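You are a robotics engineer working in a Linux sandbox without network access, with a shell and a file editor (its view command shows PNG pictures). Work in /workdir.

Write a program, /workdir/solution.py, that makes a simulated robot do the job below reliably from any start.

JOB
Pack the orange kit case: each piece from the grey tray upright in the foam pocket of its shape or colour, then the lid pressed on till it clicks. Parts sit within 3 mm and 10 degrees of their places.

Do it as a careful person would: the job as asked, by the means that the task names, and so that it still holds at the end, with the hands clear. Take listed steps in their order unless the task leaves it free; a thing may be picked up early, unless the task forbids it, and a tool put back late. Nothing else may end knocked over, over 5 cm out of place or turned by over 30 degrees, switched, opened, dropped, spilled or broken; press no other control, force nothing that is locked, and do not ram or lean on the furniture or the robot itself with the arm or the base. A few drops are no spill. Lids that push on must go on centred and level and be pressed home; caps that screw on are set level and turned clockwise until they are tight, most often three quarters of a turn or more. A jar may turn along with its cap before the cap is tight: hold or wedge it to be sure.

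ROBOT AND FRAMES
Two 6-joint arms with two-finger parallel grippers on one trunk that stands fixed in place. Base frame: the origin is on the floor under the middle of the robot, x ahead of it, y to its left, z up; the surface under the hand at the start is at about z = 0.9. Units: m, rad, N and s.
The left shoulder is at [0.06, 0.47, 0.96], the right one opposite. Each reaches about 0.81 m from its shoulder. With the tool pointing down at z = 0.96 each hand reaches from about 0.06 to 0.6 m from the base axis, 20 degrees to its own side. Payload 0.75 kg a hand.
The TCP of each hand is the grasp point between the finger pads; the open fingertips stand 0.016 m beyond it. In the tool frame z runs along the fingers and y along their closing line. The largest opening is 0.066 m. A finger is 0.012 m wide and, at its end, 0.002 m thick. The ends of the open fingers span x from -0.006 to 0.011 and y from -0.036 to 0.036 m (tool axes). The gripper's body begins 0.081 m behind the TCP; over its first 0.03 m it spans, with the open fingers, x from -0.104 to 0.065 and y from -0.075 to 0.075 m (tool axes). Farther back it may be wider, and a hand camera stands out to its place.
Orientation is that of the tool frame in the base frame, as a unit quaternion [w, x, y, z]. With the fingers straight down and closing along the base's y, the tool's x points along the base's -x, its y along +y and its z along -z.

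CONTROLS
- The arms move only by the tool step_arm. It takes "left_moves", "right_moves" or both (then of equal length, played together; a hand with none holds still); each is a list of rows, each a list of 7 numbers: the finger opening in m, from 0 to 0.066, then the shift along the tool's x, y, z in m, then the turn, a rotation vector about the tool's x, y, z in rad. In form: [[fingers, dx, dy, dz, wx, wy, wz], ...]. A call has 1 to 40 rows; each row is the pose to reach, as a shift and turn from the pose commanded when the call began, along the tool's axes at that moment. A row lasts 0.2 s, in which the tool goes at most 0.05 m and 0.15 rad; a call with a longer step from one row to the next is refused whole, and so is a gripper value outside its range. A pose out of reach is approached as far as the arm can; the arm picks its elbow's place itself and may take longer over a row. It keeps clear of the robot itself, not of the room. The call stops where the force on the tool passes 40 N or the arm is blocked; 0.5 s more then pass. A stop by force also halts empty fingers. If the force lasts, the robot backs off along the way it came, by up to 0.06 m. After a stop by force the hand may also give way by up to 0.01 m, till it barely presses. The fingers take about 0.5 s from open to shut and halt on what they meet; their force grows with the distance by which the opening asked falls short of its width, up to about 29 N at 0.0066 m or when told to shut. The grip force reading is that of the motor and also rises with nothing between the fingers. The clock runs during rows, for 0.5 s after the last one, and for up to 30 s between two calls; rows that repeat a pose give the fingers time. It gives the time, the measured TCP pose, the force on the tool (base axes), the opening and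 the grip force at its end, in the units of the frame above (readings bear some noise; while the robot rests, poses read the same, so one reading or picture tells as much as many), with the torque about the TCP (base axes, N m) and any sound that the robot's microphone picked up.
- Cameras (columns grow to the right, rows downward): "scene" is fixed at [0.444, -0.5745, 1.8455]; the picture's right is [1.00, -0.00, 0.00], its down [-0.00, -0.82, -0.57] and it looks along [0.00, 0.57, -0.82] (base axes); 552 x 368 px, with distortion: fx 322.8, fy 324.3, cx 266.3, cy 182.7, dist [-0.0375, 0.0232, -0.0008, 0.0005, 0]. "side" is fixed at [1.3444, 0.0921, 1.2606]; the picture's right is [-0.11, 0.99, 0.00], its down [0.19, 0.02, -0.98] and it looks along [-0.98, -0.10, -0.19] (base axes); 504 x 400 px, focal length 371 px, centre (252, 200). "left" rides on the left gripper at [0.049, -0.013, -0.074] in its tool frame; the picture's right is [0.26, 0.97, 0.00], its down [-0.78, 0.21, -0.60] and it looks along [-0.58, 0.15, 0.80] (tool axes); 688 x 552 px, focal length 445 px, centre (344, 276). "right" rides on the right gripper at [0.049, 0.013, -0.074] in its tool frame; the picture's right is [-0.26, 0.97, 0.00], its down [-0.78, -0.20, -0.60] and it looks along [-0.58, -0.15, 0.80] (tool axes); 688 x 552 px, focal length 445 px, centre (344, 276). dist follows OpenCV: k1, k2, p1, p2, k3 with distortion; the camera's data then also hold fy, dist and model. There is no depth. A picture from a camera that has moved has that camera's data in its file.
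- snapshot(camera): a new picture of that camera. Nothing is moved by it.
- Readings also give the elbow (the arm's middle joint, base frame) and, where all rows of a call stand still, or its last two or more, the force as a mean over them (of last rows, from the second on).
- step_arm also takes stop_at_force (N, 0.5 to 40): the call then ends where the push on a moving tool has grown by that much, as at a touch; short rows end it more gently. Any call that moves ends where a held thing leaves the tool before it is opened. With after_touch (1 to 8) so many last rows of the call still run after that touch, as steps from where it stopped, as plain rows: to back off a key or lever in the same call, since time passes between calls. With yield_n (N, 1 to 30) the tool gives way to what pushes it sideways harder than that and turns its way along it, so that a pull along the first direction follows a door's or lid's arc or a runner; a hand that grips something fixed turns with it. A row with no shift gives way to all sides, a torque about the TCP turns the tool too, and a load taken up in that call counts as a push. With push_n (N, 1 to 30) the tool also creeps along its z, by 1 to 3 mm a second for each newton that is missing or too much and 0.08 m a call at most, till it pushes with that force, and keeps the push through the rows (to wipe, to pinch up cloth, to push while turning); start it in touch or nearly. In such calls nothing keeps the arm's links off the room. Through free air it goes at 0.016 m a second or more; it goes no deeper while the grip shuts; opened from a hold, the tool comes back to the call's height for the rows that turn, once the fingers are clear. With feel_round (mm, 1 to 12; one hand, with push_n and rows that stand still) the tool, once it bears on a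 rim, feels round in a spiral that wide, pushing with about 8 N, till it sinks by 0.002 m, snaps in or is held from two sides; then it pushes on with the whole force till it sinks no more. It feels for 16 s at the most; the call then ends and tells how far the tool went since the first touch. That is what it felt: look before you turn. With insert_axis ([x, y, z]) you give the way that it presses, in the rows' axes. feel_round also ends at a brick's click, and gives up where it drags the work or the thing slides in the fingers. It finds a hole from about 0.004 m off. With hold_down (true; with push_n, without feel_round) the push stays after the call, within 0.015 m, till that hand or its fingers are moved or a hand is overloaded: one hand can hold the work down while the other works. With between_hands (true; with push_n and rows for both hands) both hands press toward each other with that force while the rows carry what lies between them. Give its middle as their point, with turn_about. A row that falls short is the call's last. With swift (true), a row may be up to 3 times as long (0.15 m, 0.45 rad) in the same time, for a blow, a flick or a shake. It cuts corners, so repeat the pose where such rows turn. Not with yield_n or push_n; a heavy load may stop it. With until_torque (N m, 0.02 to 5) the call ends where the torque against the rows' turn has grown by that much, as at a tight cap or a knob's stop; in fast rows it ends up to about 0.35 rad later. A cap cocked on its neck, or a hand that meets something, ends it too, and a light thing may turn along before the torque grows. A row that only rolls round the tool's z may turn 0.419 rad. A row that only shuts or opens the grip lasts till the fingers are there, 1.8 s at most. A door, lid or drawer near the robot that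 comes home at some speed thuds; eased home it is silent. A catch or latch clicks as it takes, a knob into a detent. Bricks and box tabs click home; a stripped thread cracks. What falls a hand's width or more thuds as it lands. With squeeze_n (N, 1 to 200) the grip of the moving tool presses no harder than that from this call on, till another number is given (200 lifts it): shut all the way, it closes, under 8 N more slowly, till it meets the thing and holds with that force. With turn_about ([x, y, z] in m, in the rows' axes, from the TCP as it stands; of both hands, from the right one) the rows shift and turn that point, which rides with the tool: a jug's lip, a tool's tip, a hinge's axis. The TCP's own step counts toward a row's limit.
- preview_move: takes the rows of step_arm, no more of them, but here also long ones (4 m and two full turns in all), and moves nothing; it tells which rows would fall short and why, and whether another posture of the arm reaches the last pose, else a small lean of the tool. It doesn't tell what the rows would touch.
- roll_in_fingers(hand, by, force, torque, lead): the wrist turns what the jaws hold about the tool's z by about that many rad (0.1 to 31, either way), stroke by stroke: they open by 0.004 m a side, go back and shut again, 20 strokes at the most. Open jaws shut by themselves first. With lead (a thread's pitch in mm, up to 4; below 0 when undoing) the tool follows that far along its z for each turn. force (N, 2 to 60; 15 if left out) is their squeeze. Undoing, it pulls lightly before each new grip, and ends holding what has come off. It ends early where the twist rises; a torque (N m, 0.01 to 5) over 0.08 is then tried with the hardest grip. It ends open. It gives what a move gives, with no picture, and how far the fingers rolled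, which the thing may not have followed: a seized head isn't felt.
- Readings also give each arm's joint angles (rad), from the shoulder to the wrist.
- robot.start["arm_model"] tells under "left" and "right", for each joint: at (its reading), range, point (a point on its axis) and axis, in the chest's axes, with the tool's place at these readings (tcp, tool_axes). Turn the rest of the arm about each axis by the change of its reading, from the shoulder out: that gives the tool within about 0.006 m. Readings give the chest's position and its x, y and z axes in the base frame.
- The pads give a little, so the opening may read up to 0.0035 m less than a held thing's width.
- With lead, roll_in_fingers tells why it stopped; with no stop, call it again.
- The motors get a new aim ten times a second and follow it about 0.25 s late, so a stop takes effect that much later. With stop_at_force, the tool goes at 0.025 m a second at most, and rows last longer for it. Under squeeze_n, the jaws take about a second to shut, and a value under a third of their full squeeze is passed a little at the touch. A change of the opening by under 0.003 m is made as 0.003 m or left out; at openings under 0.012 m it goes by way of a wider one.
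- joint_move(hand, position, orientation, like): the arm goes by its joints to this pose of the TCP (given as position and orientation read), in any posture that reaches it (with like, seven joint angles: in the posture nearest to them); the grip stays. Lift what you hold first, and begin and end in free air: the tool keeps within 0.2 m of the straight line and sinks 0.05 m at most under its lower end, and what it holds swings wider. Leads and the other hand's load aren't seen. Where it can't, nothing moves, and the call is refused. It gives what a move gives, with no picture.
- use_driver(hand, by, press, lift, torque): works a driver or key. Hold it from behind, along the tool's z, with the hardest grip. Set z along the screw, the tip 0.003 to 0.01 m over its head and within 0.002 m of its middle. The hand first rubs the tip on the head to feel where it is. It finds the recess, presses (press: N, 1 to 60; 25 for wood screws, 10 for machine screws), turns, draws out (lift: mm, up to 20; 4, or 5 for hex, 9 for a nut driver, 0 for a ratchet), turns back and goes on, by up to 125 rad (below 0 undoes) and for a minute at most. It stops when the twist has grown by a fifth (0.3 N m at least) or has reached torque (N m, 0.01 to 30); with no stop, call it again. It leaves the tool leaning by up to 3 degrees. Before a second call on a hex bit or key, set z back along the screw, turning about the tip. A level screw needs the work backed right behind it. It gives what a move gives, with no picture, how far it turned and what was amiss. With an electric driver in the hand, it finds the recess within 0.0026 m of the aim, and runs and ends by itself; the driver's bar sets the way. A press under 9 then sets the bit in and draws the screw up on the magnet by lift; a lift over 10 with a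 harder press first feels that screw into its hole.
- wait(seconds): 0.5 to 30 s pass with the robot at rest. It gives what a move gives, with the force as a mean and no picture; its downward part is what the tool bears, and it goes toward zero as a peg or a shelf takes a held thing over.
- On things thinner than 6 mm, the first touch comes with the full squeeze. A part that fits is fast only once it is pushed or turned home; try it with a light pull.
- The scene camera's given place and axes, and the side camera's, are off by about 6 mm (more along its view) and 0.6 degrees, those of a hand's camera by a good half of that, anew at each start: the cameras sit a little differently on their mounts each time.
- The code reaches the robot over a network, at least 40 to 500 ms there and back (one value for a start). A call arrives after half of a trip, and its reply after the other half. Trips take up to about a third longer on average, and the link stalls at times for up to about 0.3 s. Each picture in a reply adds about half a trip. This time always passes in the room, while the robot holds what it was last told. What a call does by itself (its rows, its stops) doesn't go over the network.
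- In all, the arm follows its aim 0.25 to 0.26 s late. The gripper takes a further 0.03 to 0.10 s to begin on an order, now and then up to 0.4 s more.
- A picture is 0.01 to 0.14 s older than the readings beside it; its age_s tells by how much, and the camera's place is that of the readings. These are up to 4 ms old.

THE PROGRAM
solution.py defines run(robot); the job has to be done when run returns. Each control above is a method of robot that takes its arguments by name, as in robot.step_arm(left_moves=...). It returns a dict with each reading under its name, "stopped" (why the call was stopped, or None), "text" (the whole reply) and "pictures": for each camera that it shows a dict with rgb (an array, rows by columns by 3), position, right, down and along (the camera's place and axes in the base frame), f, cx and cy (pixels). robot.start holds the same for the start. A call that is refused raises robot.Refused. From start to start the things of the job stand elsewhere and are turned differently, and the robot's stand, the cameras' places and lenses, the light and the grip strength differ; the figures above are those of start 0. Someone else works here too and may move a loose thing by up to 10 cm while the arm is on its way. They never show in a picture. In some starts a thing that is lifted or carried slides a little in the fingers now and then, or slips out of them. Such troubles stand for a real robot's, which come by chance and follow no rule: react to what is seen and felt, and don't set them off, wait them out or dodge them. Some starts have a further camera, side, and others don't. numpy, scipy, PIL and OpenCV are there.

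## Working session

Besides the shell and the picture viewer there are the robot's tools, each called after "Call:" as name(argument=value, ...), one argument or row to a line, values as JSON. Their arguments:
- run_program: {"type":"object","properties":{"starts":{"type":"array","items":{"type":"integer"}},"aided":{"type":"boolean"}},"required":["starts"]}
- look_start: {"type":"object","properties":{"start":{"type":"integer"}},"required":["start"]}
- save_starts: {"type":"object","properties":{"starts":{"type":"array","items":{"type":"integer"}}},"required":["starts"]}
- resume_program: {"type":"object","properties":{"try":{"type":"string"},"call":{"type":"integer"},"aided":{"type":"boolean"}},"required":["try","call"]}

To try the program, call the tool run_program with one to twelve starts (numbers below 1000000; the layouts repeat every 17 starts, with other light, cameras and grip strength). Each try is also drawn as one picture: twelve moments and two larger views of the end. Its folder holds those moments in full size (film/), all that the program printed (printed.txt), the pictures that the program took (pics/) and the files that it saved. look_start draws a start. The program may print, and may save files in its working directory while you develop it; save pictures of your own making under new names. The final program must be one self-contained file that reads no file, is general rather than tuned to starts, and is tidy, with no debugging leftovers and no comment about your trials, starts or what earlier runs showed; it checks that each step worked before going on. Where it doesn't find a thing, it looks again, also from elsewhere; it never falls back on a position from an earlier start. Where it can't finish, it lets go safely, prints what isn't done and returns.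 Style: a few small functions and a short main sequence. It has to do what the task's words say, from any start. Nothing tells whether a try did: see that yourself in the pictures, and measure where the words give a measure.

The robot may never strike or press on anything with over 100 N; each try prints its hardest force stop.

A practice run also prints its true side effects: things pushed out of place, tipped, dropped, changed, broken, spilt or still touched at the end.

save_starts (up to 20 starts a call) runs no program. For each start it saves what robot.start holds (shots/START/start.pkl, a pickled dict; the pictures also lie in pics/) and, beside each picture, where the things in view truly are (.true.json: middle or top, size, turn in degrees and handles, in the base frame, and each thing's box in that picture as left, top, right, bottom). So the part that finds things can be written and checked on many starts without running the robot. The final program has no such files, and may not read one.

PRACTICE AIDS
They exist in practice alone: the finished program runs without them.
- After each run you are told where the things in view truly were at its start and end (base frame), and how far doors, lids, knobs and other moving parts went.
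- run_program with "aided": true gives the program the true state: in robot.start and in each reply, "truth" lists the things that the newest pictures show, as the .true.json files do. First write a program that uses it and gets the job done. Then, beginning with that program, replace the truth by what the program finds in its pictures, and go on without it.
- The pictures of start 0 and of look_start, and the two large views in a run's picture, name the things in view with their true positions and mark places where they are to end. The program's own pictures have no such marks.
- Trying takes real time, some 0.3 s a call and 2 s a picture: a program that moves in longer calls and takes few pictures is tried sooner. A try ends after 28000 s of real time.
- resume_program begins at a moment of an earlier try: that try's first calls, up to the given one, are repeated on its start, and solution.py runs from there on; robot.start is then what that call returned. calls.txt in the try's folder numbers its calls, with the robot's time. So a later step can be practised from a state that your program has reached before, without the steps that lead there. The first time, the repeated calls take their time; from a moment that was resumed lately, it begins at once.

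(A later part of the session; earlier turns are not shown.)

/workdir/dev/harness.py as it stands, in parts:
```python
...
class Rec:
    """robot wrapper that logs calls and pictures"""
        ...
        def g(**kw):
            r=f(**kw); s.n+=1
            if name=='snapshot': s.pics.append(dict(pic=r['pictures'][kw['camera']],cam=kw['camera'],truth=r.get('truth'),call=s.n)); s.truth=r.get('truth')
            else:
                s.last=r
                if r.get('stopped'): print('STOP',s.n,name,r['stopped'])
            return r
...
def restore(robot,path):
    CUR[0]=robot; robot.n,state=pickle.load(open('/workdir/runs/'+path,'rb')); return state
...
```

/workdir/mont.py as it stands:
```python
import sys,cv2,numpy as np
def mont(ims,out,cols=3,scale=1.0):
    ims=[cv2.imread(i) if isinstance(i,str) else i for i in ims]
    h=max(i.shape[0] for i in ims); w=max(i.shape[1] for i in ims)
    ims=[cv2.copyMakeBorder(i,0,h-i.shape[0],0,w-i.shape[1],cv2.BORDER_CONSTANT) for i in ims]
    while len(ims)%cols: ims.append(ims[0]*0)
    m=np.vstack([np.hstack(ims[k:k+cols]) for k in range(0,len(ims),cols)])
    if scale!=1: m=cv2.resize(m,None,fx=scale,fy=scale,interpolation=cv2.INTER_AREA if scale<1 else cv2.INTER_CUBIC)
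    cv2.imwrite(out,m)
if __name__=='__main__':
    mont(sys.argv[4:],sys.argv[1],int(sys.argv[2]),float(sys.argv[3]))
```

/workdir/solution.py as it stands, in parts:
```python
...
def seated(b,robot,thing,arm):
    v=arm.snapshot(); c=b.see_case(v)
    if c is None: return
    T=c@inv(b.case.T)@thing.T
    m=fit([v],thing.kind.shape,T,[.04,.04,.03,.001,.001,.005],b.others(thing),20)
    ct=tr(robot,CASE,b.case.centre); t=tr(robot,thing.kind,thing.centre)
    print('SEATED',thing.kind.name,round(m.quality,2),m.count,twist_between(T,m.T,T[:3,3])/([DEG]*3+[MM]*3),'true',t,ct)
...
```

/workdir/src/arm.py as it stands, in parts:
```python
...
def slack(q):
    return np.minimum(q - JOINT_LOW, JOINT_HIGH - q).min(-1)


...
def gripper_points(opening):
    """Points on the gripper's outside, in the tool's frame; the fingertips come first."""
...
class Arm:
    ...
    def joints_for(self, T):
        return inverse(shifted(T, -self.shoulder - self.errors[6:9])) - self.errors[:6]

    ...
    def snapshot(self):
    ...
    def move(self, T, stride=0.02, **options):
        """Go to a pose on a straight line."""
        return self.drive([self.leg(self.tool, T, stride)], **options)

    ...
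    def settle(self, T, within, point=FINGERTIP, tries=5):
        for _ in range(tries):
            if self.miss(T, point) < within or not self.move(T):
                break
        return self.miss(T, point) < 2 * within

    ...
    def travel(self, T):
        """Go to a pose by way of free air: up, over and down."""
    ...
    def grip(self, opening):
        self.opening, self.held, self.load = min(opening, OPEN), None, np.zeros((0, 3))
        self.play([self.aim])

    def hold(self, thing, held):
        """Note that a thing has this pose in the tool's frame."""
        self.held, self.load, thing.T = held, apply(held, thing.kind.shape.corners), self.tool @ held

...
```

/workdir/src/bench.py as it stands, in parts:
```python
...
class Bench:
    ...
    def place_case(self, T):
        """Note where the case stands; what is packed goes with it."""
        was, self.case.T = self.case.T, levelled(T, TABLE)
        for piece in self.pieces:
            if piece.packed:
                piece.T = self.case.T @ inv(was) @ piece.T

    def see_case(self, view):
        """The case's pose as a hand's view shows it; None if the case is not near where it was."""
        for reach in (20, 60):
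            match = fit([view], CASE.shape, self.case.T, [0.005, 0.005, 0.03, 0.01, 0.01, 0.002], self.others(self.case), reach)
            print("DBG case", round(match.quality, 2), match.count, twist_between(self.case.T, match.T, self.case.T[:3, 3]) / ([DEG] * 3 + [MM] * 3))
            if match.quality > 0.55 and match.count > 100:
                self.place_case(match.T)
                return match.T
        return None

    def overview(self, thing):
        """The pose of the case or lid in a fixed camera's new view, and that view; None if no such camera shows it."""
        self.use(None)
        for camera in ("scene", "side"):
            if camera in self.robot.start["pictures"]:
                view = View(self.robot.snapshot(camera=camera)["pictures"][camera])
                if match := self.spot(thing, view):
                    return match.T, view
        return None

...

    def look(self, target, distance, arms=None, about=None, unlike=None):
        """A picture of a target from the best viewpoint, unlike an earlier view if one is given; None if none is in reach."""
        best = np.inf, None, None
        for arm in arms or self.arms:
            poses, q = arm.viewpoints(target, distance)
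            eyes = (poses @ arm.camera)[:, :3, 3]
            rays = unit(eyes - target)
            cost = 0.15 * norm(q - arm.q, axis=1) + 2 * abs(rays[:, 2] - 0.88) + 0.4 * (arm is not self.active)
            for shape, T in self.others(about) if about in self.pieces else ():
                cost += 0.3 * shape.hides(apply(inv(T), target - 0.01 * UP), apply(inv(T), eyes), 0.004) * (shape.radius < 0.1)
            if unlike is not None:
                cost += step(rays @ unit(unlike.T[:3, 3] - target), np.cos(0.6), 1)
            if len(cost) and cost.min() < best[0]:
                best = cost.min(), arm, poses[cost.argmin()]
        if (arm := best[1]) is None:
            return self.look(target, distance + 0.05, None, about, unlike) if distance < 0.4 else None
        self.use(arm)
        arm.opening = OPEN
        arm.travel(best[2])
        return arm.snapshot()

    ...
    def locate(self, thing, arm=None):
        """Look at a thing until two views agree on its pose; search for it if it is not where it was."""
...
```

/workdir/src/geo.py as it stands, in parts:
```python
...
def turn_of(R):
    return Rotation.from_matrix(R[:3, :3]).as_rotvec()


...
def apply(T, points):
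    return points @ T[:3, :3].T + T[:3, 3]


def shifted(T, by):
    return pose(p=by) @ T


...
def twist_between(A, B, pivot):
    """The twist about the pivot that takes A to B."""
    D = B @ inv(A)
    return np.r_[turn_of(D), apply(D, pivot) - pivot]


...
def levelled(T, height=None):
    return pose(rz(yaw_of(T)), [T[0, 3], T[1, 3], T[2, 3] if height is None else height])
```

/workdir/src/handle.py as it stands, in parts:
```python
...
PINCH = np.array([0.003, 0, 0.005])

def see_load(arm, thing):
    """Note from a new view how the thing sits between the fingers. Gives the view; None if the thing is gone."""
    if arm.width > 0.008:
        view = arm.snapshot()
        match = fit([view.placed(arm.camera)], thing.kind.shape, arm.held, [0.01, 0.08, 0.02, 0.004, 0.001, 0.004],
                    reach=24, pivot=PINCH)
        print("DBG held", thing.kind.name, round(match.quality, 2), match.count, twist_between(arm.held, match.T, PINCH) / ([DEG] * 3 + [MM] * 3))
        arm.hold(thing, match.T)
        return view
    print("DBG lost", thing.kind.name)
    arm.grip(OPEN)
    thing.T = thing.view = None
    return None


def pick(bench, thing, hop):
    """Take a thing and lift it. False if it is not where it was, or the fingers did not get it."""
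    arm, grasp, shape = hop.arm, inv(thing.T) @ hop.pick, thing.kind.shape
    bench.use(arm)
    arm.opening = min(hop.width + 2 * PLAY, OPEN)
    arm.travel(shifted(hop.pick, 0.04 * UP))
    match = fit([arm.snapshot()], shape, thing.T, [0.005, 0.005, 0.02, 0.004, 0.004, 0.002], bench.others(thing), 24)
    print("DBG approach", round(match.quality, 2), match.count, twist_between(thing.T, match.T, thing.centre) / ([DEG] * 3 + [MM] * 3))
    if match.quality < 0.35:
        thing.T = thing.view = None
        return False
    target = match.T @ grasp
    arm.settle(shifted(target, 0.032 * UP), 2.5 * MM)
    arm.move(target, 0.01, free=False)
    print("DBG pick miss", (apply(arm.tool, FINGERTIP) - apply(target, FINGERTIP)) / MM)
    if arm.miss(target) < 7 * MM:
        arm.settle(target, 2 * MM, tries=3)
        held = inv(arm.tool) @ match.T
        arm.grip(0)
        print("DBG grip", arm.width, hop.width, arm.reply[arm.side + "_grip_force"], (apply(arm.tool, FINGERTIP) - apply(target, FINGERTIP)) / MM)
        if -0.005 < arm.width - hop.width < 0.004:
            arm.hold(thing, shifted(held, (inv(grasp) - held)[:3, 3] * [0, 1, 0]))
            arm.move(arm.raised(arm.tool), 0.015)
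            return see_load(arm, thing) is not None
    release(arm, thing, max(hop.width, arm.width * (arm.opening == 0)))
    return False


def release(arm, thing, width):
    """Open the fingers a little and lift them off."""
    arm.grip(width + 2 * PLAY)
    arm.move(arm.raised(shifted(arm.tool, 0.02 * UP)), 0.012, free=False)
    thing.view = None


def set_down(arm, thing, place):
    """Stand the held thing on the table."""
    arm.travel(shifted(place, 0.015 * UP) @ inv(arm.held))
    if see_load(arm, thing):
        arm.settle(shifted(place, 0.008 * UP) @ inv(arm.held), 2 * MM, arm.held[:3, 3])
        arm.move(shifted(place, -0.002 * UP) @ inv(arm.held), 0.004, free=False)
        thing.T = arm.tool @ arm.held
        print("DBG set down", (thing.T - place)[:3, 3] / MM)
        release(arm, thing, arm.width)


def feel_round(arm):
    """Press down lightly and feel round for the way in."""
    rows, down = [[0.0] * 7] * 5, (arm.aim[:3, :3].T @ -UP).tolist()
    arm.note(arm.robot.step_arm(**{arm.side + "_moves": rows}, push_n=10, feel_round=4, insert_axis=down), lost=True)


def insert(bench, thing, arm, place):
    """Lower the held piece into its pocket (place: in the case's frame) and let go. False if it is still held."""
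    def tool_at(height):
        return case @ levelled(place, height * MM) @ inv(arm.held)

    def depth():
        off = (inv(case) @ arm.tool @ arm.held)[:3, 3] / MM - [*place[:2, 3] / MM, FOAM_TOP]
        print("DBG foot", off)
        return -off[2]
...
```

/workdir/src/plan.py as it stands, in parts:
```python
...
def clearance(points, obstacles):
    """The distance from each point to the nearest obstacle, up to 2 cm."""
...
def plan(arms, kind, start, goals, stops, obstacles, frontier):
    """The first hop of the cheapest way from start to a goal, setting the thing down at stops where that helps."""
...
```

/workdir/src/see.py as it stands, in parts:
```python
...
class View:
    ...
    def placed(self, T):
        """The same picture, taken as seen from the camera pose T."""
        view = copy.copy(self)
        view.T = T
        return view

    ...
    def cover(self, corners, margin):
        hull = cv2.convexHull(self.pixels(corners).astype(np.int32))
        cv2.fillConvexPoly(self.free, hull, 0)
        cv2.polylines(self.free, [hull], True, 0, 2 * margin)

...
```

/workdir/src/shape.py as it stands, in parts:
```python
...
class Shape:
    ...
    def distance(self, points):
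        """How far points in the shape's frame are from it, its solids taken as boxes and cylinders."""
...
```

View /workdir/v/a.png

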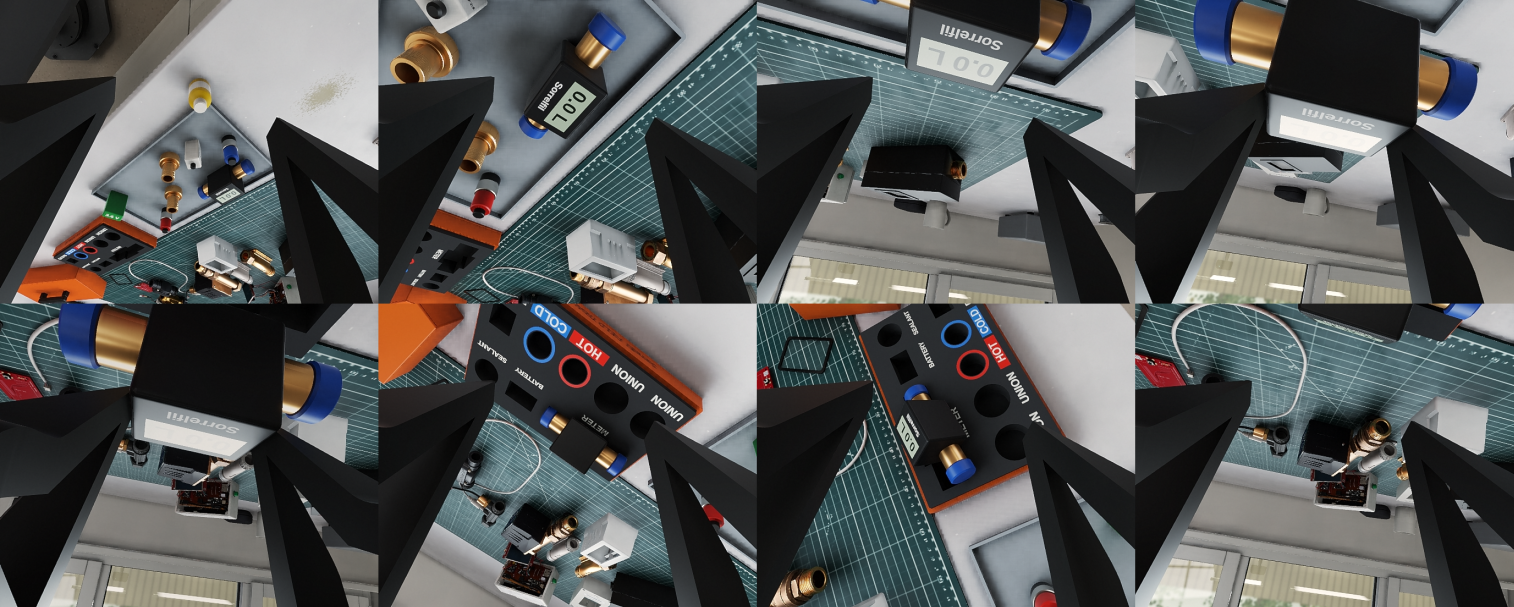

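```bash
cd /workdir; python - <<'E'
p='src/bench.py'; s=open(p).read()
a=s.index("    def see_case("); b=s.index("    def overview(")
s=s[:a]+'''    def see_case(self, views, load=None):
        """The case's pose as the hands' views show it; None if it is not near where it was."""
        spread, others = [0.005, 0.005, 0.03, 0.01, 0.01, 0.002], self.others(self.case, load)
        for reach in (12, 60)[:3 - len(views)]:
            match = fit(views, CASE.shape, self.case.T, spread, others, reach)
            last = fit(views[-1:], CASE.shape, match.T, [1e-4] * 6, others)
            print("DBG case", round(match.quality, 2), match.count, round(last.quality, 2), last.count, twist_between(self.case.T, match.T, self.case.T[:3, 3]) / ([DEG] * 3 + [MM] * 3))
            if match.quality > 0.55 and match.count > 100 and (last.quality > 0.35 or last.count < 50):
                self.place_case(match.T)
                return match.T
        return None

'''+s[b:]
s=s.replace("def look(self, target, distance, arms=None, about=None, unlike=None):","def look(self, target, distance, arms=None, about=None, unlike=None, toward=None):")
s=s.replace("""            for shape, T in self.others(about) if""","""            if toward is not None:
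                cost += 0.6 * norm(q - toward, axis=1)
            for shape, T in self.others(about) if""")
s=s.replace("""        arm.opening = OPEN
        arm.travel(best[2])""","""        if arm.held is None:
            arm.opening = OPEN
        arm.travel(best[2])""")
s=s.replace("return self.look(target, distance + 0.05, None, about, unlike) if","return self.look(target, distance + 0.05, arms, about, unlike, toward) if")
open(p,'w').write(s)

p='src/handle.py'; s=open(p).read()
a=s.index("def see_load("); b=s.index("def pick(")
s=s[:a]+'''def see_load(arm, thing, view):
    """Note how the thing sits between the fingers in a view, and mask it there. False if it is gone."""
    if arm.width < 0.008:
        print("DBG lost", thing.kind.name)
        arm.grip(OPEN)
        thing.T = thing.view = None
        return False
    match = fit([view.placed(arm.camera)], thing.kind.shape, arm.held, [0.01, 0.08, 0.02, 0.004, 0.001, 0.004],
                reach=24, pivot=PINCH)
    print("DBG held", thing.kind.name, round(match.quality, 2), match.count, twist_between(arm.held, match.T, PINCH) / ([DEG] * 3 + [MM] * 3))
    arm.hold(thing, match.T)
    view.cover(apply(thing.T, thing.kind.shape.corners), 4)
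    return True


'''+s[b:]
s=s.replace("return see_load(arm, thing) is not None","return see_load(arm, thing, arm.snapshot())")
s=s.replace("    if see_load(arm, thing):\n","    if see_load(arm, thing, arm.snapshot()):\n")
a=s.index("def insert(")
s=s[:a]+'''def bring_over(bench, thing, arm, place):
    """Look at the case with the piece in hand and bring the piece over its place there. Gives the case as seen."""
    def hover():
        return bench.case.T @ levelled(place, (FOAM_TOP + 9) * MM) @ inv(arm.held)

    view = bench.look(apply(bench.case.T, place[:3, 3] * [0.8, 0.5, 2]), 0.21, [arm], toward=arm.joints_for(hover()))
    if not (view and see_load(arm, thing, view)):
        return None
    if bench.see_case([view], thing) is None:
        bench.locate(bench.case)
    elif slack(arm.joints_for(hover())) > -0.02:
        arm.travel(hover())
        if see_load(arm, thing, close := arm.snapshot()):
            return bench.see_case([view, close], thing)
    return None


def insert(bench, thing, arm, place):
    """Lower the held piece into its pocket (place: in the case's frame) and let go. False if it did not go in."""
    def tool_at(height):
        return case @ levelled(place, height * MM) @ inv(arm.held)

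    def is_in():
        print("DBG foot", (inv(case) @ arm.tool @ arm.held)[:3, 3] / MM - [*place[:2, 3] / MM, FOAM_TOP], turn_of(arm.tool @ inv(tool_at(0))) / DEG, arm.force)
        return (inv(case) @ arm.tool @ arm.held)[2, 3] < (FOAM_TOP - 4) * MM

    for attempt in range(5):
        if arm.held is not None and (case := bring_over(bench, thing, arm, place)) is not None:
            arm.settle(tool_at(FOAM_TOP + 4), 1.2 * MM, arm.held[:3, 3]); is_in()
            arm.move(tool_at(FOAM_TOP - 9), 0.004, free=False)
            if not is_in() and attempt > 0:
                feel_round(arm)
            if is_in():
                arm.move(tool_at(POCKET_FLOOR + 4), 0.005, free=False); is_in()
                release(arm, thing, arm.width)
                thing.T, thing.packed = bench.case.T @ levelled(place, POCKET_FLOOR * MM), True
                return True
    return False
'''
open(p,'w').write(s)
p='solution.py'; s=open(p).read()
s=s.replace("v=arm.snapshot(); c=b.see_case(v)","v=b.look(thing.centre,.2,about=thing); c=b.see_case([v])")
open(p,'w').write(s)
E
```

```text
(no output)
```

Call:
resume_program(
  try="009_start0",
  call=41,
  aided=true,
)

```text
start 0: the program ran to its end; ended at 408 s after 184 calls; force stops 0; side effects: none; picture: runs/012_start0/film.png
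truly, at the start (base frame, m): trial meter middle [0.52, 0.402, 0.927], turned -90.0 degrees; spare battery pack middle [0.423, 0.212, 0.929], turned 16.0 degrees; sealant bottle middle [0.364, 0.484, 0.926], turned 164.0 degrees; pipe union middle [0.488, 0.303, 0.927], turned 18.0 degrees; pipe union middle [0.425, 0.36, 0.927], turned 96.0 degrees; hot line transmitter middle [0.523, 0.246, 0.93], turned 139.0 degrees; cold line transmitter middle [0.461, 0.458, 0.93], turned 98.0 degrees; radio module middle [0.43, 0.41, 0.93], turned 149.0 degrees; orange case lid middle [0.541, -0.264, 0.938], turned 63.0 degrees; kit goods tray middle [0.475, 0.332, 0.905], turned -90.0 degrees; flash button middle [0.627, -0.543, 0.943], slid to -0.0 (shut 0.0, open 0.002); orange kit case middle [0.515, 0.02, 0.915], turned -90.0 degrees; programmer lid middle [0.7, -0.5, 0.959], turned to -0.0 degrees (shut 0.0, open 105.0)
truly, at the end (base frame, m): trial meter middle [0.553, 0.067, 0.933], turned -90.0 degrees; spare battery pack middle [0.553, -0.024, 0.935], turned 90.0 degrees; sealant bottle middle [0.364, 0.484, 0.926], turned 164.0 degrees; pipe union middle [0.486, 0.11, 0.933], turned -12.0 degrees; pipe union middle [0.477, 0.349, 0.927], turned 107.0 degrees; hot line transmitter middle [0.487, 0.014, 0.936], turned 125.0 degrees; cold line transmitter middle [0.487, -0.029, 0.936], turned 11.0 degrees; radio module middle [0.487, -0.072, 0.936], turned 2.0 degrees; orange case lid middle [0.541, -0.264, 0.938], turned 63.0 degrees; kit goods tray middle [0.475, 0.332, 0.905], turned -90.0 degrees; flash button middle [0.627, -0.543, 0.943], slid to -0.0 (shut 0.0, open 0.002); orange kit case middle [0.516, 0.019, 0.915], turned -90.0 degrees
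truly, parts that move: flash button slides from 0 (shut) to 2 (open) mm: -0 at the start, -0 to -0 on the way, -0 at the end; programmer lid turns from 0 (shut) to 105 (open) degrees: -0 at the start, -0 to -0 on the way, -0 at the end; brass union nut turns from 0 (shut) to 360 (open) degrees: 0 at the start, 0 to 0 on the way, 0 at the end; logger rocker switch turns from -11 (shut) to 11 (open) degrees: -11 at the start, -11 to -11 on the way, -11 at the end; back nuts drawer slides from 0 (shut) to 105 (open) mm: 0 at the start, 0 to 0 on the way, 0 at the end; spacers drawer slides from 0 (shut) to 105 (open) mm: 0 at the start, 0 to 0 on the way, 0 at the end; spare drawer slides from 0 (shut) to 105 (open) mm: 0 at the start, 0 to 0 on the way, 0 at the end

DBG held radio 0.62 108 [ 0.  -0.2 -0.1 -0.2  0.1  0.6]
DBG case 0.78 544 0.84 145 [-0.2  0.1  0.  -0.1 -0.  -0.2]
DBG foot [-0.5  0.5  4. ] [ 0.1  0.1 -0.2] [-0.4 -1.1 -0.2]
DBG foot [ 1.   0.6 -3.5] [-0.6 -0.4  0. ] [ 5.1 -2.7  3.1]
DBG foot [ 1.   0.6 -3.5] [-0.6 -0.4  0. ] [ 5.1 -2.7  3.1]
DBG held radio 0.81 108 [ 0.   0.2 -0.   0.3 -0.1 -0.6]
DBG case 0.75 425 0.75 425 [-0.1  0.   0.  -0.2  0.1  0.1]
DBG held radio 0.61 108 [ 0.  -0.2  0.  -0.3  0.1  0.7]
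DBG case 0.76 561 0.84 134 [-0.2 -0.1 -0.   0.2 -0.  -0. ]
DBG foot [-1.2 -2.1  3.2] [ 0.2  0.4 -0.3] [-4.2  3.4 -0.8]
DBG foot [ 1.1  0.4 -6.1] [-0.2 -0.  -0.1] [ 3.  -1.3  0.2]
DBG foot [ 1.1  0.4 -6.1] [-0.2 -0.  -0.1] [ 3.  -1.3  0.2]
DBG foot [  1.4   1.2 -10.9] [-0.4 -0.1  0. ] [ 2.2 -1.   0.9]
DBG case 0.65 631 0.65 631 [-0.2 -0.1  0.3 -0.1  0.1 -0.2]
SEATED radio 0.73 155 [ 0.7  0.1  1.6  0.3 -0.1 -1.5] true (array([487., -72., 936.]), 2.0, 0) (array([516.,  19., 915.]), -90.0, 0)
CK p5 call 184 t 340.3
===== union 184 303
DBG locate union 0.46 0.31 494 [422.9 361.7 927.1] 0.1
DBG locate union 0.49 0.24 406 [482.7 343.6 927.1] 0.1
DBG locate union 0.49 0.48 441 [482.5 344.2 927.5] 0.5
left slant 15 0.021 4.8
DBG approach 0.49 222 [ 0.  -0.2 -0.1  0.1  0.5 -0.6]
DBG pick miss [-0.  -0.5 -1.1]
DBG grip 0.0199 0.021 29.0 [-0.1 -0.5 -1.4]
STOP 197 step_arm stopped in row 7 (left hand): the held thing left the tool; the commanded pose is now the measured one
DBG lost union
CK p6 call 199 t 370.6
===== union 199 332
DBG locate union 0.51 0.49 356 [492.5 301.5 928.7] 0.2
left slant 10 0.021 4.6
DBG approach 0.51 232 [ 0.2 -0.3 -0.   0.   0.1 -1.6]
DBG pick miss [-1.3 -1.3  2.7]
DBG grip 0.0199 0.021 28.8 [-1.  -0.5  0.5]
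DBG held union 0.54 135 [-0.1 -0.3  0.1  0.5  0.3 -0.4]
DBG held union 0.56 135 [-0.1  0.1 -0.2  0.1 -0.1 -0.4]
DBG case 0.71 713 0.71 713 [-0.2 -0.2 -0.2 -0.7 -0.8  0.5]
DBG held union 0.63 135 [ 0.2  0.3 -0.2 -0.2  0.2  0.5]
DBG case 0.61 999 0.66 387 [-0.  -1.1 -0.   0.5  1.   2.2]
DBG foot [ 0.3 -0.8  4.5] [0.1 0.1 0.1] [ 2.4 -1.9 -1.3]
DBG foot [ -0.4   0.8 -10.3] [-0.3 -0.1 -0.1] [ 0.8  0.2 -1.1]
DBG foot [ -0.4   0.8 -10.3] [-0.3 -0.1 -0.1] [ 0.8  0.2 -1.1]
DBG foot [ -1.5   0.  -18.9] [-0. -0. -0.] [ 0.3  0.3 -0.6]
DBG case 0.61 727 0.61 727 [-0.2 -0.   0.   0.2 -0.9  0.3]
SEATED union 0.52 99 [-0.9  0.7  0.1  0.4 -0.1 -1.1] true (array([486., 110., 933.]), -12.0, 0) (array([516.,  19., 915.]), -90.0, 0)
CK p7 call 224 t 404.4
CK packed call 225 t 408.3
377.46812891960144
```

```bash
cd /workdir; grep -v "DBG held\|DBG case" runs/012_start0/printed.txt | cut -c1-170 | head -75
```

```text
===== meter 41 0
DBG locate meter 0.63 0.63 745 [524.4 400.  925.1] 0.3
left slant 35 0.05 6.9
DBG approach 0.66 329 [-0.1  0.2 -0.1 -0.8  0.7  0.8]
DBG pick miss [0.9 0.6 0.5]
DBG grip 0.0497 0.05 29.2 [ 1.3 -0.7  0.4]
DBG foot [ 0.9 -0.7  1.5] [-0.1  0.2 -0.1] [ 3.2 -3.6 -2. ]
DBG foot [ -0.1   0.5 -11.4] [ 0.2 -0.1 -0.2] [ 2.5 -3.  -0.9]
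DBG foot [ -0.1   0.5 -11.4] [ 0.2 -0.1 -0.2] [ 2.5 -3.  -0.9]
DBG foot [ -0.5  -0.5 -20.5] [ 0.1 -0.  -0. ] [ 3.4 -2.3 -0.4]
SEATED meter 0.66 356 [-0.1 -0.3 -0.1 -0.5 -0.1 -0.4] true (array([552.,  68., 933.]), -90.0, 0) (array([515.,  20., 915.]), -90.0, 0)
CK p0 call 65 t 139.9
===== battery 65 48
DBG locate battery 0.51 0.49 396 [427.7 210.1 928.5] 0.6
left slant 60 0.036000000000000004 11.7
DBG approach 0.72 75 [-0.  -0.1 -0.6  1.1 -0.7 -0.6]
DBG pick miss [0.4 1.1 0.4]
DBG grip 0.035 0.036000000000000004 29.2 [0.3 1.3 0.3]
DBG foot [-0.6 -0.1  9.3] [-0.2 -0.3  0.2] [-0.6  0.4 -0.5]
DBG foot [ -0.3  -0.2 -11.1] [-0.1  0.2  0.1] [1.3 0.1 0.1]
DBG foot [ -0.3  -0.2 -11.1] [-0.1  0.2  0.1] [1.3 0.1 0.1]
DBG foot [  0.6   0.2 -16.6] [-0.2  0.1  0. ] [ 1.2 -0.2  1.5]
SEATED battery 0.64 106 [ 0.4  1.5 -0.1 -1.2 -0.6 -1.7] true (array([552., -23., 935.]), 90.0, 0) (array([515.,  20., 915.]), -90.0, 0)
CK p1 call 89 t 183.7
===== sealant 89 101
DBG locate sealant 0.55 0.51 716 [367.2 482.2 925.7] 1.0
no plan
===== hot transmitter 91 106
DBG locate hot transmitter 0.57 0.62 478 [526.9 243.6 931.4] 0.7
left slant 25 0.021 5.0
DBG approach 0.54 224 [-0.1  0.1 -0.   0.8  1.  -1.7]
DBG pick miss [-0.6  0.4 -0.9]
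DBG grip 0.0226 0.021 29.3 [-0.7  0.2 -1.4]
DBG foot [ 0.3 -0.6  4.4] [-0.2  0.1  0. ] [ 3.4 -3.6 -0.1]
DBG foot [ 0.8  0.5 -2.9] [-0.5 -0.2 -0. ] [-1.1  2.   7. ]
DBG foot [ 0.8  0.5 -2.9] [-0.5 -0.2 -0. ] [-1.1  2.   7. ]
DBG foot [-0.5  0.5  4.1] [0.1 0.  0. ] [ 2.7 -2.4  0.4]
DBG foot [-0.3  0.9 -8.1] [ 0.  -0.1 -0. ] [ 0.  -0.2  0.6]
DBG foot [-0.3  0.9 -8.1] [ 0.  -0.1 -0. ] [ 0.  -0.2  0.6]
DBG foot [  0.7   2.  -12.9] [-0.4 -0.4  0.2] [-1.6  1.1  7.4]
SEATED hot transmitter 0.57 179 [ 0.1  0.6  0.2 -0.7 -0.1  1.3] true (array([486.,  14., 936.]), 125.0, 0) (array([516.,  19., 915.]), -90.0, 0)
CK p3 call 121 t 234.4
===== cold transmitter 121 170
DBG locate cold transmitter 0.62 0.64 469 [465.3 456.5 928.1] 0.8
left slant 30 0.021 5.7
DBG approach 0.57 200 [ 0.   0.3  0.1 -0.9  0.2  1. ]
DBG pick miss [ 2.5 -0.9  1.7]
DBG grip 0.0226 0.021 29.3 [ 0.6 -0.3  0.8]
DBG foot [-2.4 -1.1 -0.4] [0.8 0.4 0. ] [-1.   1.9  0.4]
DBG foot [ 1.4  0.7 -9.8] [-0.1  0.2  0.1] [ 4.1 -2.7  0.7]
DBG foot [ 1.4  0.7 -9.8] [-0.1  0.2  0.1] [ 4.1 -2.7  0.7]
DBG foot [  1.3   1.  -12.2] [-0.4 -0.2  0.1] [ 2.4 -2.5  2.4]
SEATED cold transmitter 0.58 180 [ 0.1  0.3 -0.1 -0.4 -0.   1.4] true (array([487., -28., 936.]), 11.0, 0) (array([516.,  19., 915.]), -90.0, 0)
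CK p4 call 147 t 274.7
===== radio 147 219
DBG locate radio 0.62 0.63 418 [434.5 408.2 929. ] 0.4
left slant -50 0.022 11.1
DBG approach 0.72 220 [ 0.1  0.4  0.  -0.3 -0.3 -0.9]
DBG pick miss [ 3.4 -0.5  6.1]
DBG grip 0.0209 0.022 29.0 [ 3.5 -1.4  5.9]
DBG foot [-0.5  0.5  4. ] [ 0.1  0.1 -0.2] [-0.4 -1.1 -0.2]
DBG foot [ 1.   0.6 -3.5] [-0.6 -0.4  0. ] [ 5.1 -2.7  3.1]
DBG foot [ 1.   0.6 -3.5] [-0.6 -0.4  0. ] [ 5.1 -2.7  3.1]
DBG foot [-1.2 -2.1  3.2] [ 0.2  0.4 -0.3] [-4.2  3.4 -0.8]
DBG foot [ 1.1  0.4 -6.1] [-0.2 -0.  -0.1] [ 3.  -1.3  0.2]
DBG foot [ 1.1  0.4 -6.1] [-0.2 -0.  -0.1] [ 3.  -1.3  0.2]
DBG foot [  1.4   1.2 -10.9] [-0.4 -0.1  0. ] [ 2.2 -1.   0.9]
SEATED radio 0.73 155 [ 0.7  0.1  1.6  0.3 -0.1 -1.5] true (array([487., -72., 936.]), 2.0, 0) (array([516.,  19., 915.]), -90.0, 0)
CK p5 call 184 t 340.3
===== union 184 303
DBG locate union 0.46 0.31 494 [422.9 361.7 927.1] 0.1
DBG locate union 0.49 0.24 406 [482.7 343.6 927.1] 0.1
DBG locate union 0.49 0.48 441 [482.5 344.2 927.5] 0.5
left slant 15 0.021 4.8
DBG approach 0.49 222 [ 0.  -0.2 -0.1  0.1  0.5 -0.6]
```

View /workdir/runs/012_start0/film.png

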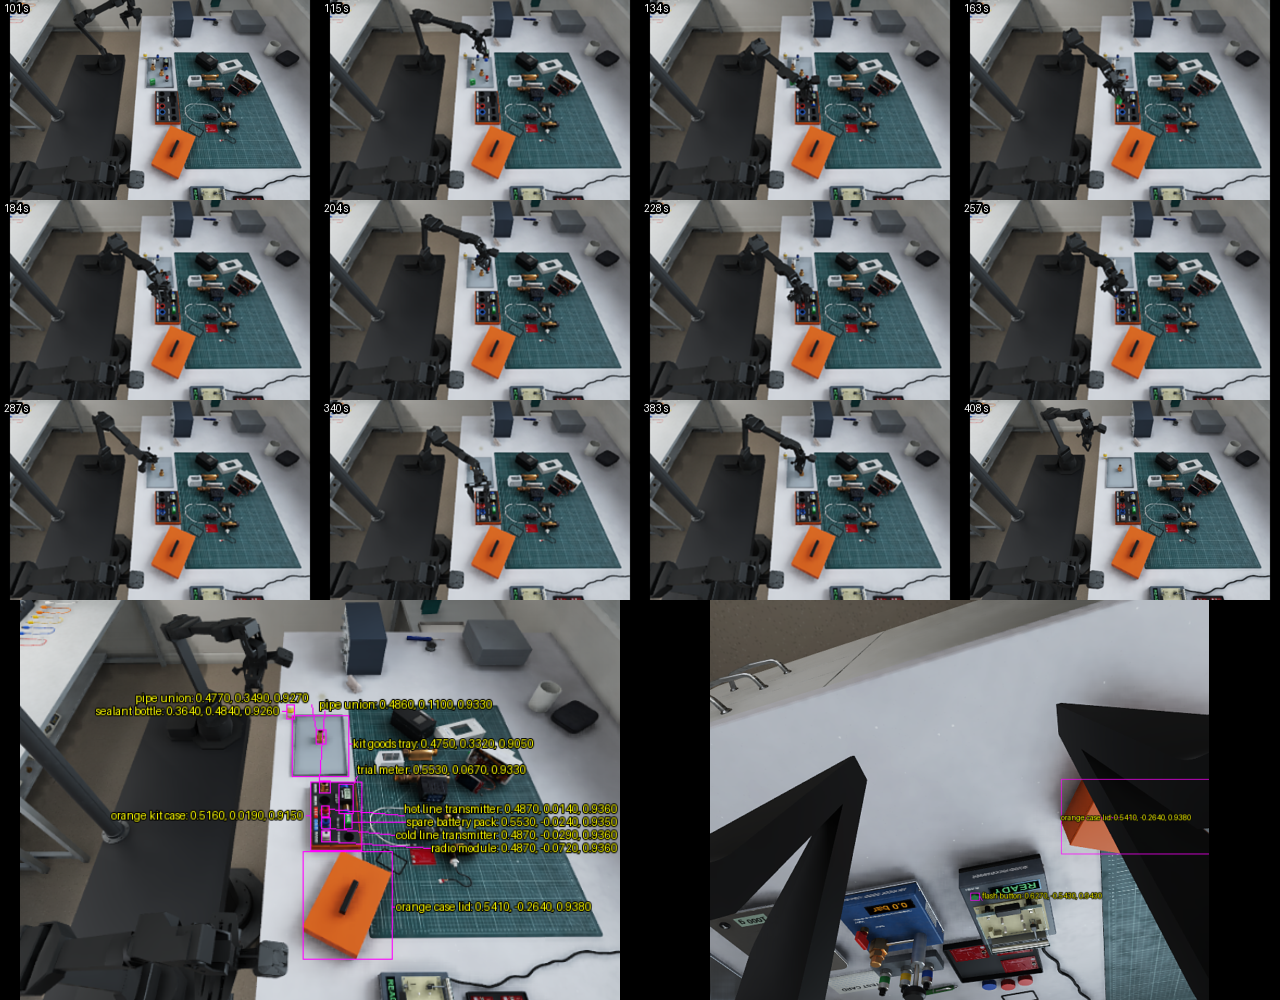

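```bash
cd /workdir; sed -n 148,162p runs/012_start0/calls.txt | cut -c1-200; ls runs/012_start0/pics | grep png | tr '\n' ' '; cat > dev/u6.py <<'E'
from harness import *
from handle import *
class R: pass
r=R(); b=restore(r,'012_start0/ck_p4.pkl')
thing=b.pieces[5]; thing.T=levelled(thing.T)
hop=plan(b.arms,thing.kind,thing.T,[b.case.T@shifted(thing.seat,.006*UP)],[],b.others(thing),b.case.T[0,3]+.08)
np.set_printoptions(precision=3)
print(hop.arm.joints_for(hop.pick),hop.pick)
P=apply(hop.pick,gripper_points(.036)); g=clearance(P,b.others(thing)); print(g.min(),gripper_points(.036)[g.argmin()],P[:,2].min(), P[64:,2].min())
for t in b.pieces: print(t.kind.name,t.centre)
E
cd dev; python u6.py
```

```text
148 281.2 s step_arm
149 281.3 s snapshot
150 286.8 s step_arm
151 286.9 s snapshot
152 288.2 s step_arm
153 290.0 s step_arm
154 291.1 s step_arm
155 292.3 s step_arm
156 293.6 s step_arm
157 294.6 s step_arm
158 296.7 s step_arm
159 296.8 s snapshot
160 305.6 s step_arm
161 308.8 s step_arm
162 308.9 s snapshot
056_left.png 058_left.png 061_left.png 067_left.png 069_left.png 072_left.png 084_left.png 087_left.png 089_left.png 095_left.png 098_left.png 100_left.png 113_left.png 115_left.png 118_left.png 120_left.png 126_left.png 128_left.png 130_left.png 136_left.png 138_left.png 149_left.png 151_left.png 154_left.png 161_left.png 164_left.png 166_left.png 178_left.png 180_left.png 183_left.png 191_left.png 195_left.png 197_left.png 205_left.png 207_left.png 219_left.png 221_left.png 224_left.png 226_left.png 229_left.png 234_left.png 239_left.png 241_left.png 249_left.png 251_left.png 253_left.png 262_left.png [ 0.185  0.442  1.577 -0.66   1.714  2.386] [[ 0.327  0.861 -0.389  0.437]
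 [ 0.554 -0.508 -0.66   0.414]
 [-0.766  0.    -0.643  0.946]
 [ 0.     0.     0.     1.   ]]
0.02 [0.008 0.019 0.016] 0.9294739279412212 0.9464612433269098
meter [0.561 0.064 0.933]
battery [ 0.561 -0.026  0.935]
sealant [0.367 0.482 0.926]
hot transmitter [0.493 0.012 0.936]
cold transmitter [ 0.493 -0.031  0.936]
radio [0.434 0.409 0.928]
union [0.429 0.358 0.925]
union [0.492 0.299 0.926]
```

```bash
cd /workdir; cp solution.py dev/exp_pack.py; cat > solution.py <<'E'
import sys; sys.path.insert(0,'/workdir/dev')
from harness import *
from handle import *
def txt(r): return [l[:300] for l in r['text'].split('\n') if not l.startswith(('left_','right_','chest','time'))]
def run(robot):
    robot=Rec(robot); np.set_printoptions(precision=3); r=robot.start
    print(r['left_joint angles'],r['left_ft_force'],txt(r))
    r=robot.wait(seconds=.5); v=robot.snapshot(camera='side')
    cv2.imwrite('side.png',v['pictures']['side']['rgb'][...,::-1])
    v=robot.snapshot(camera='left'); cv2.imwrite('left.png',v['pictures']['left']['rgb'][...,::-1])
    print(robot.preview_move(left_moves=[[.036,.004,0,.004,0,0,0]])['text'])
E
```

```text
(no output)
```

Call:
resume_program(
  try="012_start0",
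  call=156,
  aided=true,
)

```text
start 0: the program ran to its end; ended at 295 s after 4 calls; force stops 0; side effects: tc union1 is still touched; picture: runs/013_start0/film.png
truly, at the start (base frame, m): trial meter middle [0.52, 0.402, 0.927], turned -90.0 degrees; spare battery pack middle [0.423, 0.212, 0.929], turned 16.0 degrees; sealant bottle middle [0.364, 0.484, 0.926], turned 164.0 degrees; pipe union middle [0.488, 0.303, 0.927], turned 18.0 degrees; pipe union middle [0.425, 0.36, 0.927], turned 96.0 degrees; hot line transmitter middle [0.523, 0.246, 0.93], turned 139.0 degrees; cold line transmitter middle [0.461, 0.458, 0.93], turned 98.0 degrees; radio module middle [0.43, 0.41, 0.93], turned 149.0 degrees; orange case lid middle [0.541, -0.264, 0.938], turned 63.0 degrees; kit goods tray middle [0.475, 0.332, 0.905], turned -90.0 degrees; flash button middle [0.627, -0.543, 0.943], slid to -0.0 (shut 0.0, open 0.002); orange kit case middle [0.515, 0.02, 0.915], turned -90.0 degrees; programmer lid middle [0.7, -0.5, 0.959], turned to -0.0 degrees (shut 0.0, open 105.0)
truly, at the end (base frame, m): trial meter middle [0.553, 0.067, 0.933], turned -90.0 degrees; spare battery pack middle [0.539, -0.023, 0.94], turned 90.0 degrees; sealant bottle middle [0.364, 0.484, 0.926], turned 164.0 degrees; pipe union middle [0.488, 0.303, 0.927], turned 18.0 degrees; pipe union middle [0.425, 0.36, 0.927], turned 96.0 degrees; hot line transmitter middle [0.487, 0.015, 0.936], turned 125.0 degrees; cold line transmitter middle [0.486, -0.029, 0.936], turned 12.0 degrees; radio module middle [0.43, 0.41, 0.93], turned 149.0 degrees; orange case lid middle [0.541, -0.264, 0.938], turned 63.0 degrees; kit goods tray middle [0.475, 0.332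, 0.905], turned -90.0 degrees; failed resin print middle [0.627, 0.664, 0.917], turned -65.0 degrees; printed meter cover middle [0.715, 0.223, 0.928], turned 3.0 degrees; brass union nut middle [0.775, 0.269, 0.926], turned to 0.0 degrees (shut 0.0, open 360.0); orange kit case middle [0.516, 0.019, 0.915], turned -90.0 degrees; pressure logger middle [0.821, 0.414, 0.937], turned -79.0 degrees; flash button middle [0.627, -0.543, 0.943], slid to -0.0 (shut 0.0, open 0.002)
truly, parts that move: flash button slides from 0 (shut) to 2 (open) mm: -0 at the start, -0 to -0 on the way, -0 at the end; programmer lid turns from 0 (shut) to 105 (open) degrees: -0 at the start, -0 to -0 on the way, -0 at the end; brass union nut turns from 0 (shut) to 360 (open) degrees: 0 at the start, 0 to 0 on the way, 0 at the end; logger rocker switch turns from -11 (shut) to 11 (open) degrees: -11 at the start, -11 to -11 on the way, -11 at the end; back nuts drawer slides from 0 (shut) to 105 (open) mm: 0 at the start, 0 to 0 on the way, 0 at the end; spacers drawer slides from 0 (shut) to 105 (open) mm: 0 at the start, 0 to 0 on the way, 0 at the end; spare drawer slides from 0 (shut) to 105 (open) mm: 0 at the start, 0 to 0 on the way, 0 at the end
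[0.609, 0.136, 0.0, 2.056, -0.923, 1.204, -1.026] [-1.8, 0.8, 19.2] ["left joints allow a turn about the tool's z of: [1.92, -4.014]"]
every row is in reach
```

```bash
cd /workdir; python - <<'E'
import cv2
from mont import mont
s=cv2.imread('runs/013_start0/side.png'); print(s.shape)
s=cv2.resize(s[130:330,250:480],None,fx=3,fy=3,interpolation=cv2.INTER_CUBIC)
mont([s,cv2.imread('runs/013_start0/left.png')],'v/a.png',2,1)
E
cat > dev/u6.py <<'E'
from harness import *
from handle import *
class R: pass
r=R(); b=restore(r,'012_start0/ck_p4.pkl'); a=b.arms[0]
T=a.tool_at(np.array([-.609,.136,2.056,.923,1.204,1.026])); np.set_printoptions(precision=3); print(T)
for t in b.pieces[5:]:
    P=apply(inv(T)@t.T,t.kind.shape.corners); top=t.kind.shape.corners[:,2]>.044; print(t.kind.name,P[top].min(0),P[top].max(0))
    G=gripper_points(.036); g=t.kind.shape.distance(apply(inv(t.T)@T,G)); print(g.min(),G[g.argmin()])
E
cd dev; python u6.py
```

```text
(400, 504, 3)
[[ 0.323  0.857  0.402  0.431]
 [ 0.548 -0.516  0.659  0.398]
 [ 0.772  0.008 -0.636  0.947]
 [ 0.     0.     0.     1.   ]]
radio [ 0.004 -0.006  0.001] [0.014 0.    0.01 ]
0.003952754615518837 [-0.002 -0.018  0.016]
union [-0.028  0.009 -0.035] [-0.016  0.028 -0.02 ]
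0.006926519786146072 [-0.008  0.018 -0.017]
union [-0.04   0.093 -0.049] [-0.028  0.113 -0.034]
0.04133349719698403 [-0.025  0.075 -0.081]
```

View /workdir/v/a.png

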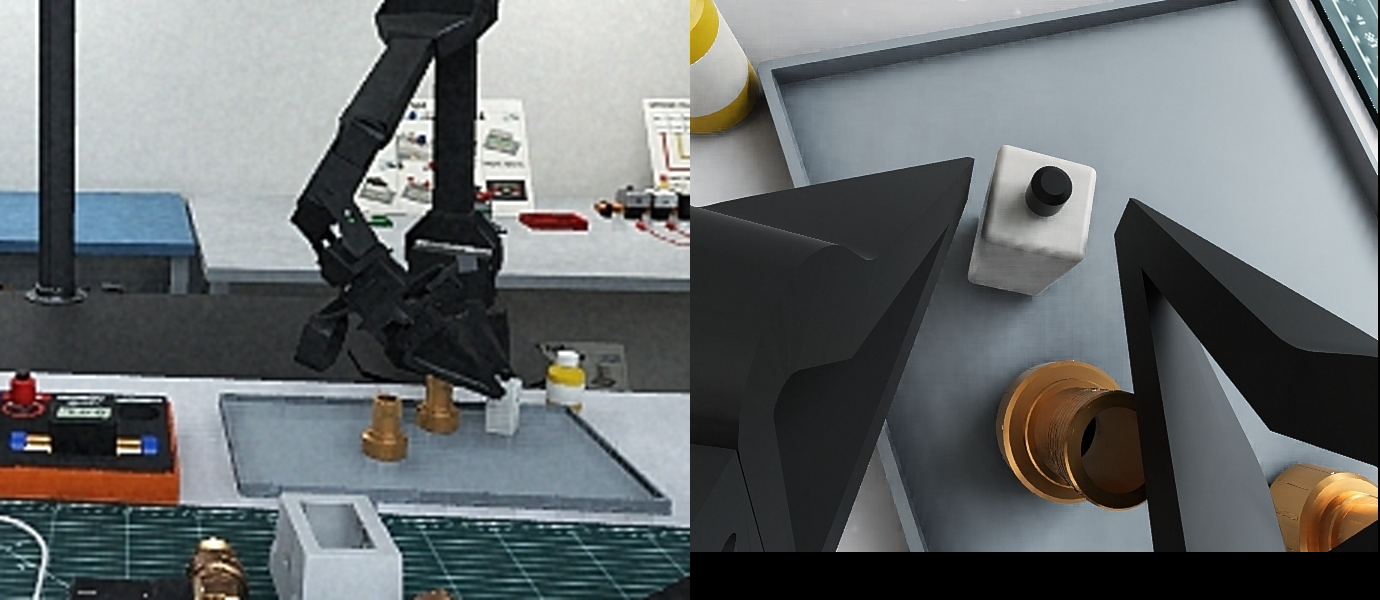

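```bash
cd /workdir/dev; python - <<'E'
from util import *
np.set_printoptions(precision=2)
for s in range(17):
    r=pickle.load(open(f'../shots/{s}/start.pkl','rb')); print(s,np.array(r['left_position']),np.array(r['right_position']),list(r['pictures']),np.array(r['pictures']['scene']['position']), [k for k in r if 'sound' in k])
print(r.keys())
E
```

```text
0 [0.29 0.31 1.15] [ 0.3  -0.47  1.16] ['scene', 'right', 'left', 'side'] [ 0.44 -0.57  1.85] []
1 [0.33 0.26 1.12] [ 0.28 -0.07  1.12] ['scene', 'right', 'left', 'side'] [ 0.72 -0.5   1.85] []
2 [0.3  0.2  1.12] [ 0.28 -0.06  1.12] ['scene', 'right', 'left', 'side'] [0.66 0.33 1.84] []
3 [0.29 0.2  1.12] [ 0.28 -0.05  1.12] ['scene', 'right', 'left', 'side'] [ 0.76 -0.74  1.63] []
4 [0.33 0.26 1.12] [ 0.3  -0.47  1.16] ['scene', 'right', 'left', 'side'] [ 1.1  -0.22  1.73] []
5 [0.31 0.28 1.18] [ 0.3  -0.47  1.16] ['scene', 'right', 'left', 'side'] [1.15 0.01 1.66] []
6 [0.27 0.23 1.14] [ 0.3  -0.47  1.16] ['scene', 'right', 'left', 'side'] [ 0.41 -0.88  1.6 ] []
7 [0.28 0.22 1.16] [ 0.29 -0.04  1.12] ['scene', 'right', 'left', 'side'] [ 0.79 -0.55  1.77] []
8 [0.3  0.19 1.12] [ 0.27 -0.1   1.12] ['scene', 'right', 'left', 'side'] [ 0.82 -0.52  1.78] []
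9 [0.29 0.2  1.16] [ 0.28 -0.06  1.12] ['scene', 'right', 'left', 'side'] [ 0.74 -0.59  1.71] []
10 [0.37 0.47 1.12] [ 0.3  -0.47  1.16] ['scene', 'right', 'left', 'side'] [1.11 0.08 1.7 ] []
11 [0.32 0.27 1.12] [ 0.3  -0.47  1.16] ['scene', 'right', 'left', 'side'] [0.5  0.64 1.84] []
12 [0.38 0.34 1.12] [ 0.28 -0.05  1.12] ['scene', 'right', 'left', 'side'] [ 1.13 -0.26  1.59] []
13 [0.32 0.27 1.12] [ 0.3  -0.47  1.16] ['scene', 'right', 'left', 'side'] [ 1.06 -0.04  1.77] []
14 [0.28 0.22 1.12] [ 0.28 -0.07  1.12] ['scene', 'right', 'left', 'side'] [0.77 0.44 1.83] []
15 [0.31 0.28 1.12] [ 0.3  -0.47  1.16] ['scene', 'right', 'left', 'side'] [0.77 0.45 1.72] []
16 [0.29 0.21 1.14] [ 0.28 -0.05  1.12] ['scene', 'right', 'left', 'side'] [ 0.86 -0.43  1.74] []
dict_keys(['stopped', 'text', 'time_s', 'left_position', 'left_orientation', 'left_ft_force', 'left_torque', 'left_gripper_width', 'left_grip_force', 'left_joint angles', 'left_elbow', 'right_position', 'right_orientation', 'right_ft_force', 'right_torque', 'right_gripper_width', 'right_grip_force', 'right_joint angles', 'right_elbow', 'chest position', 'chest axes', 'pictures', 'arm_model'])
```

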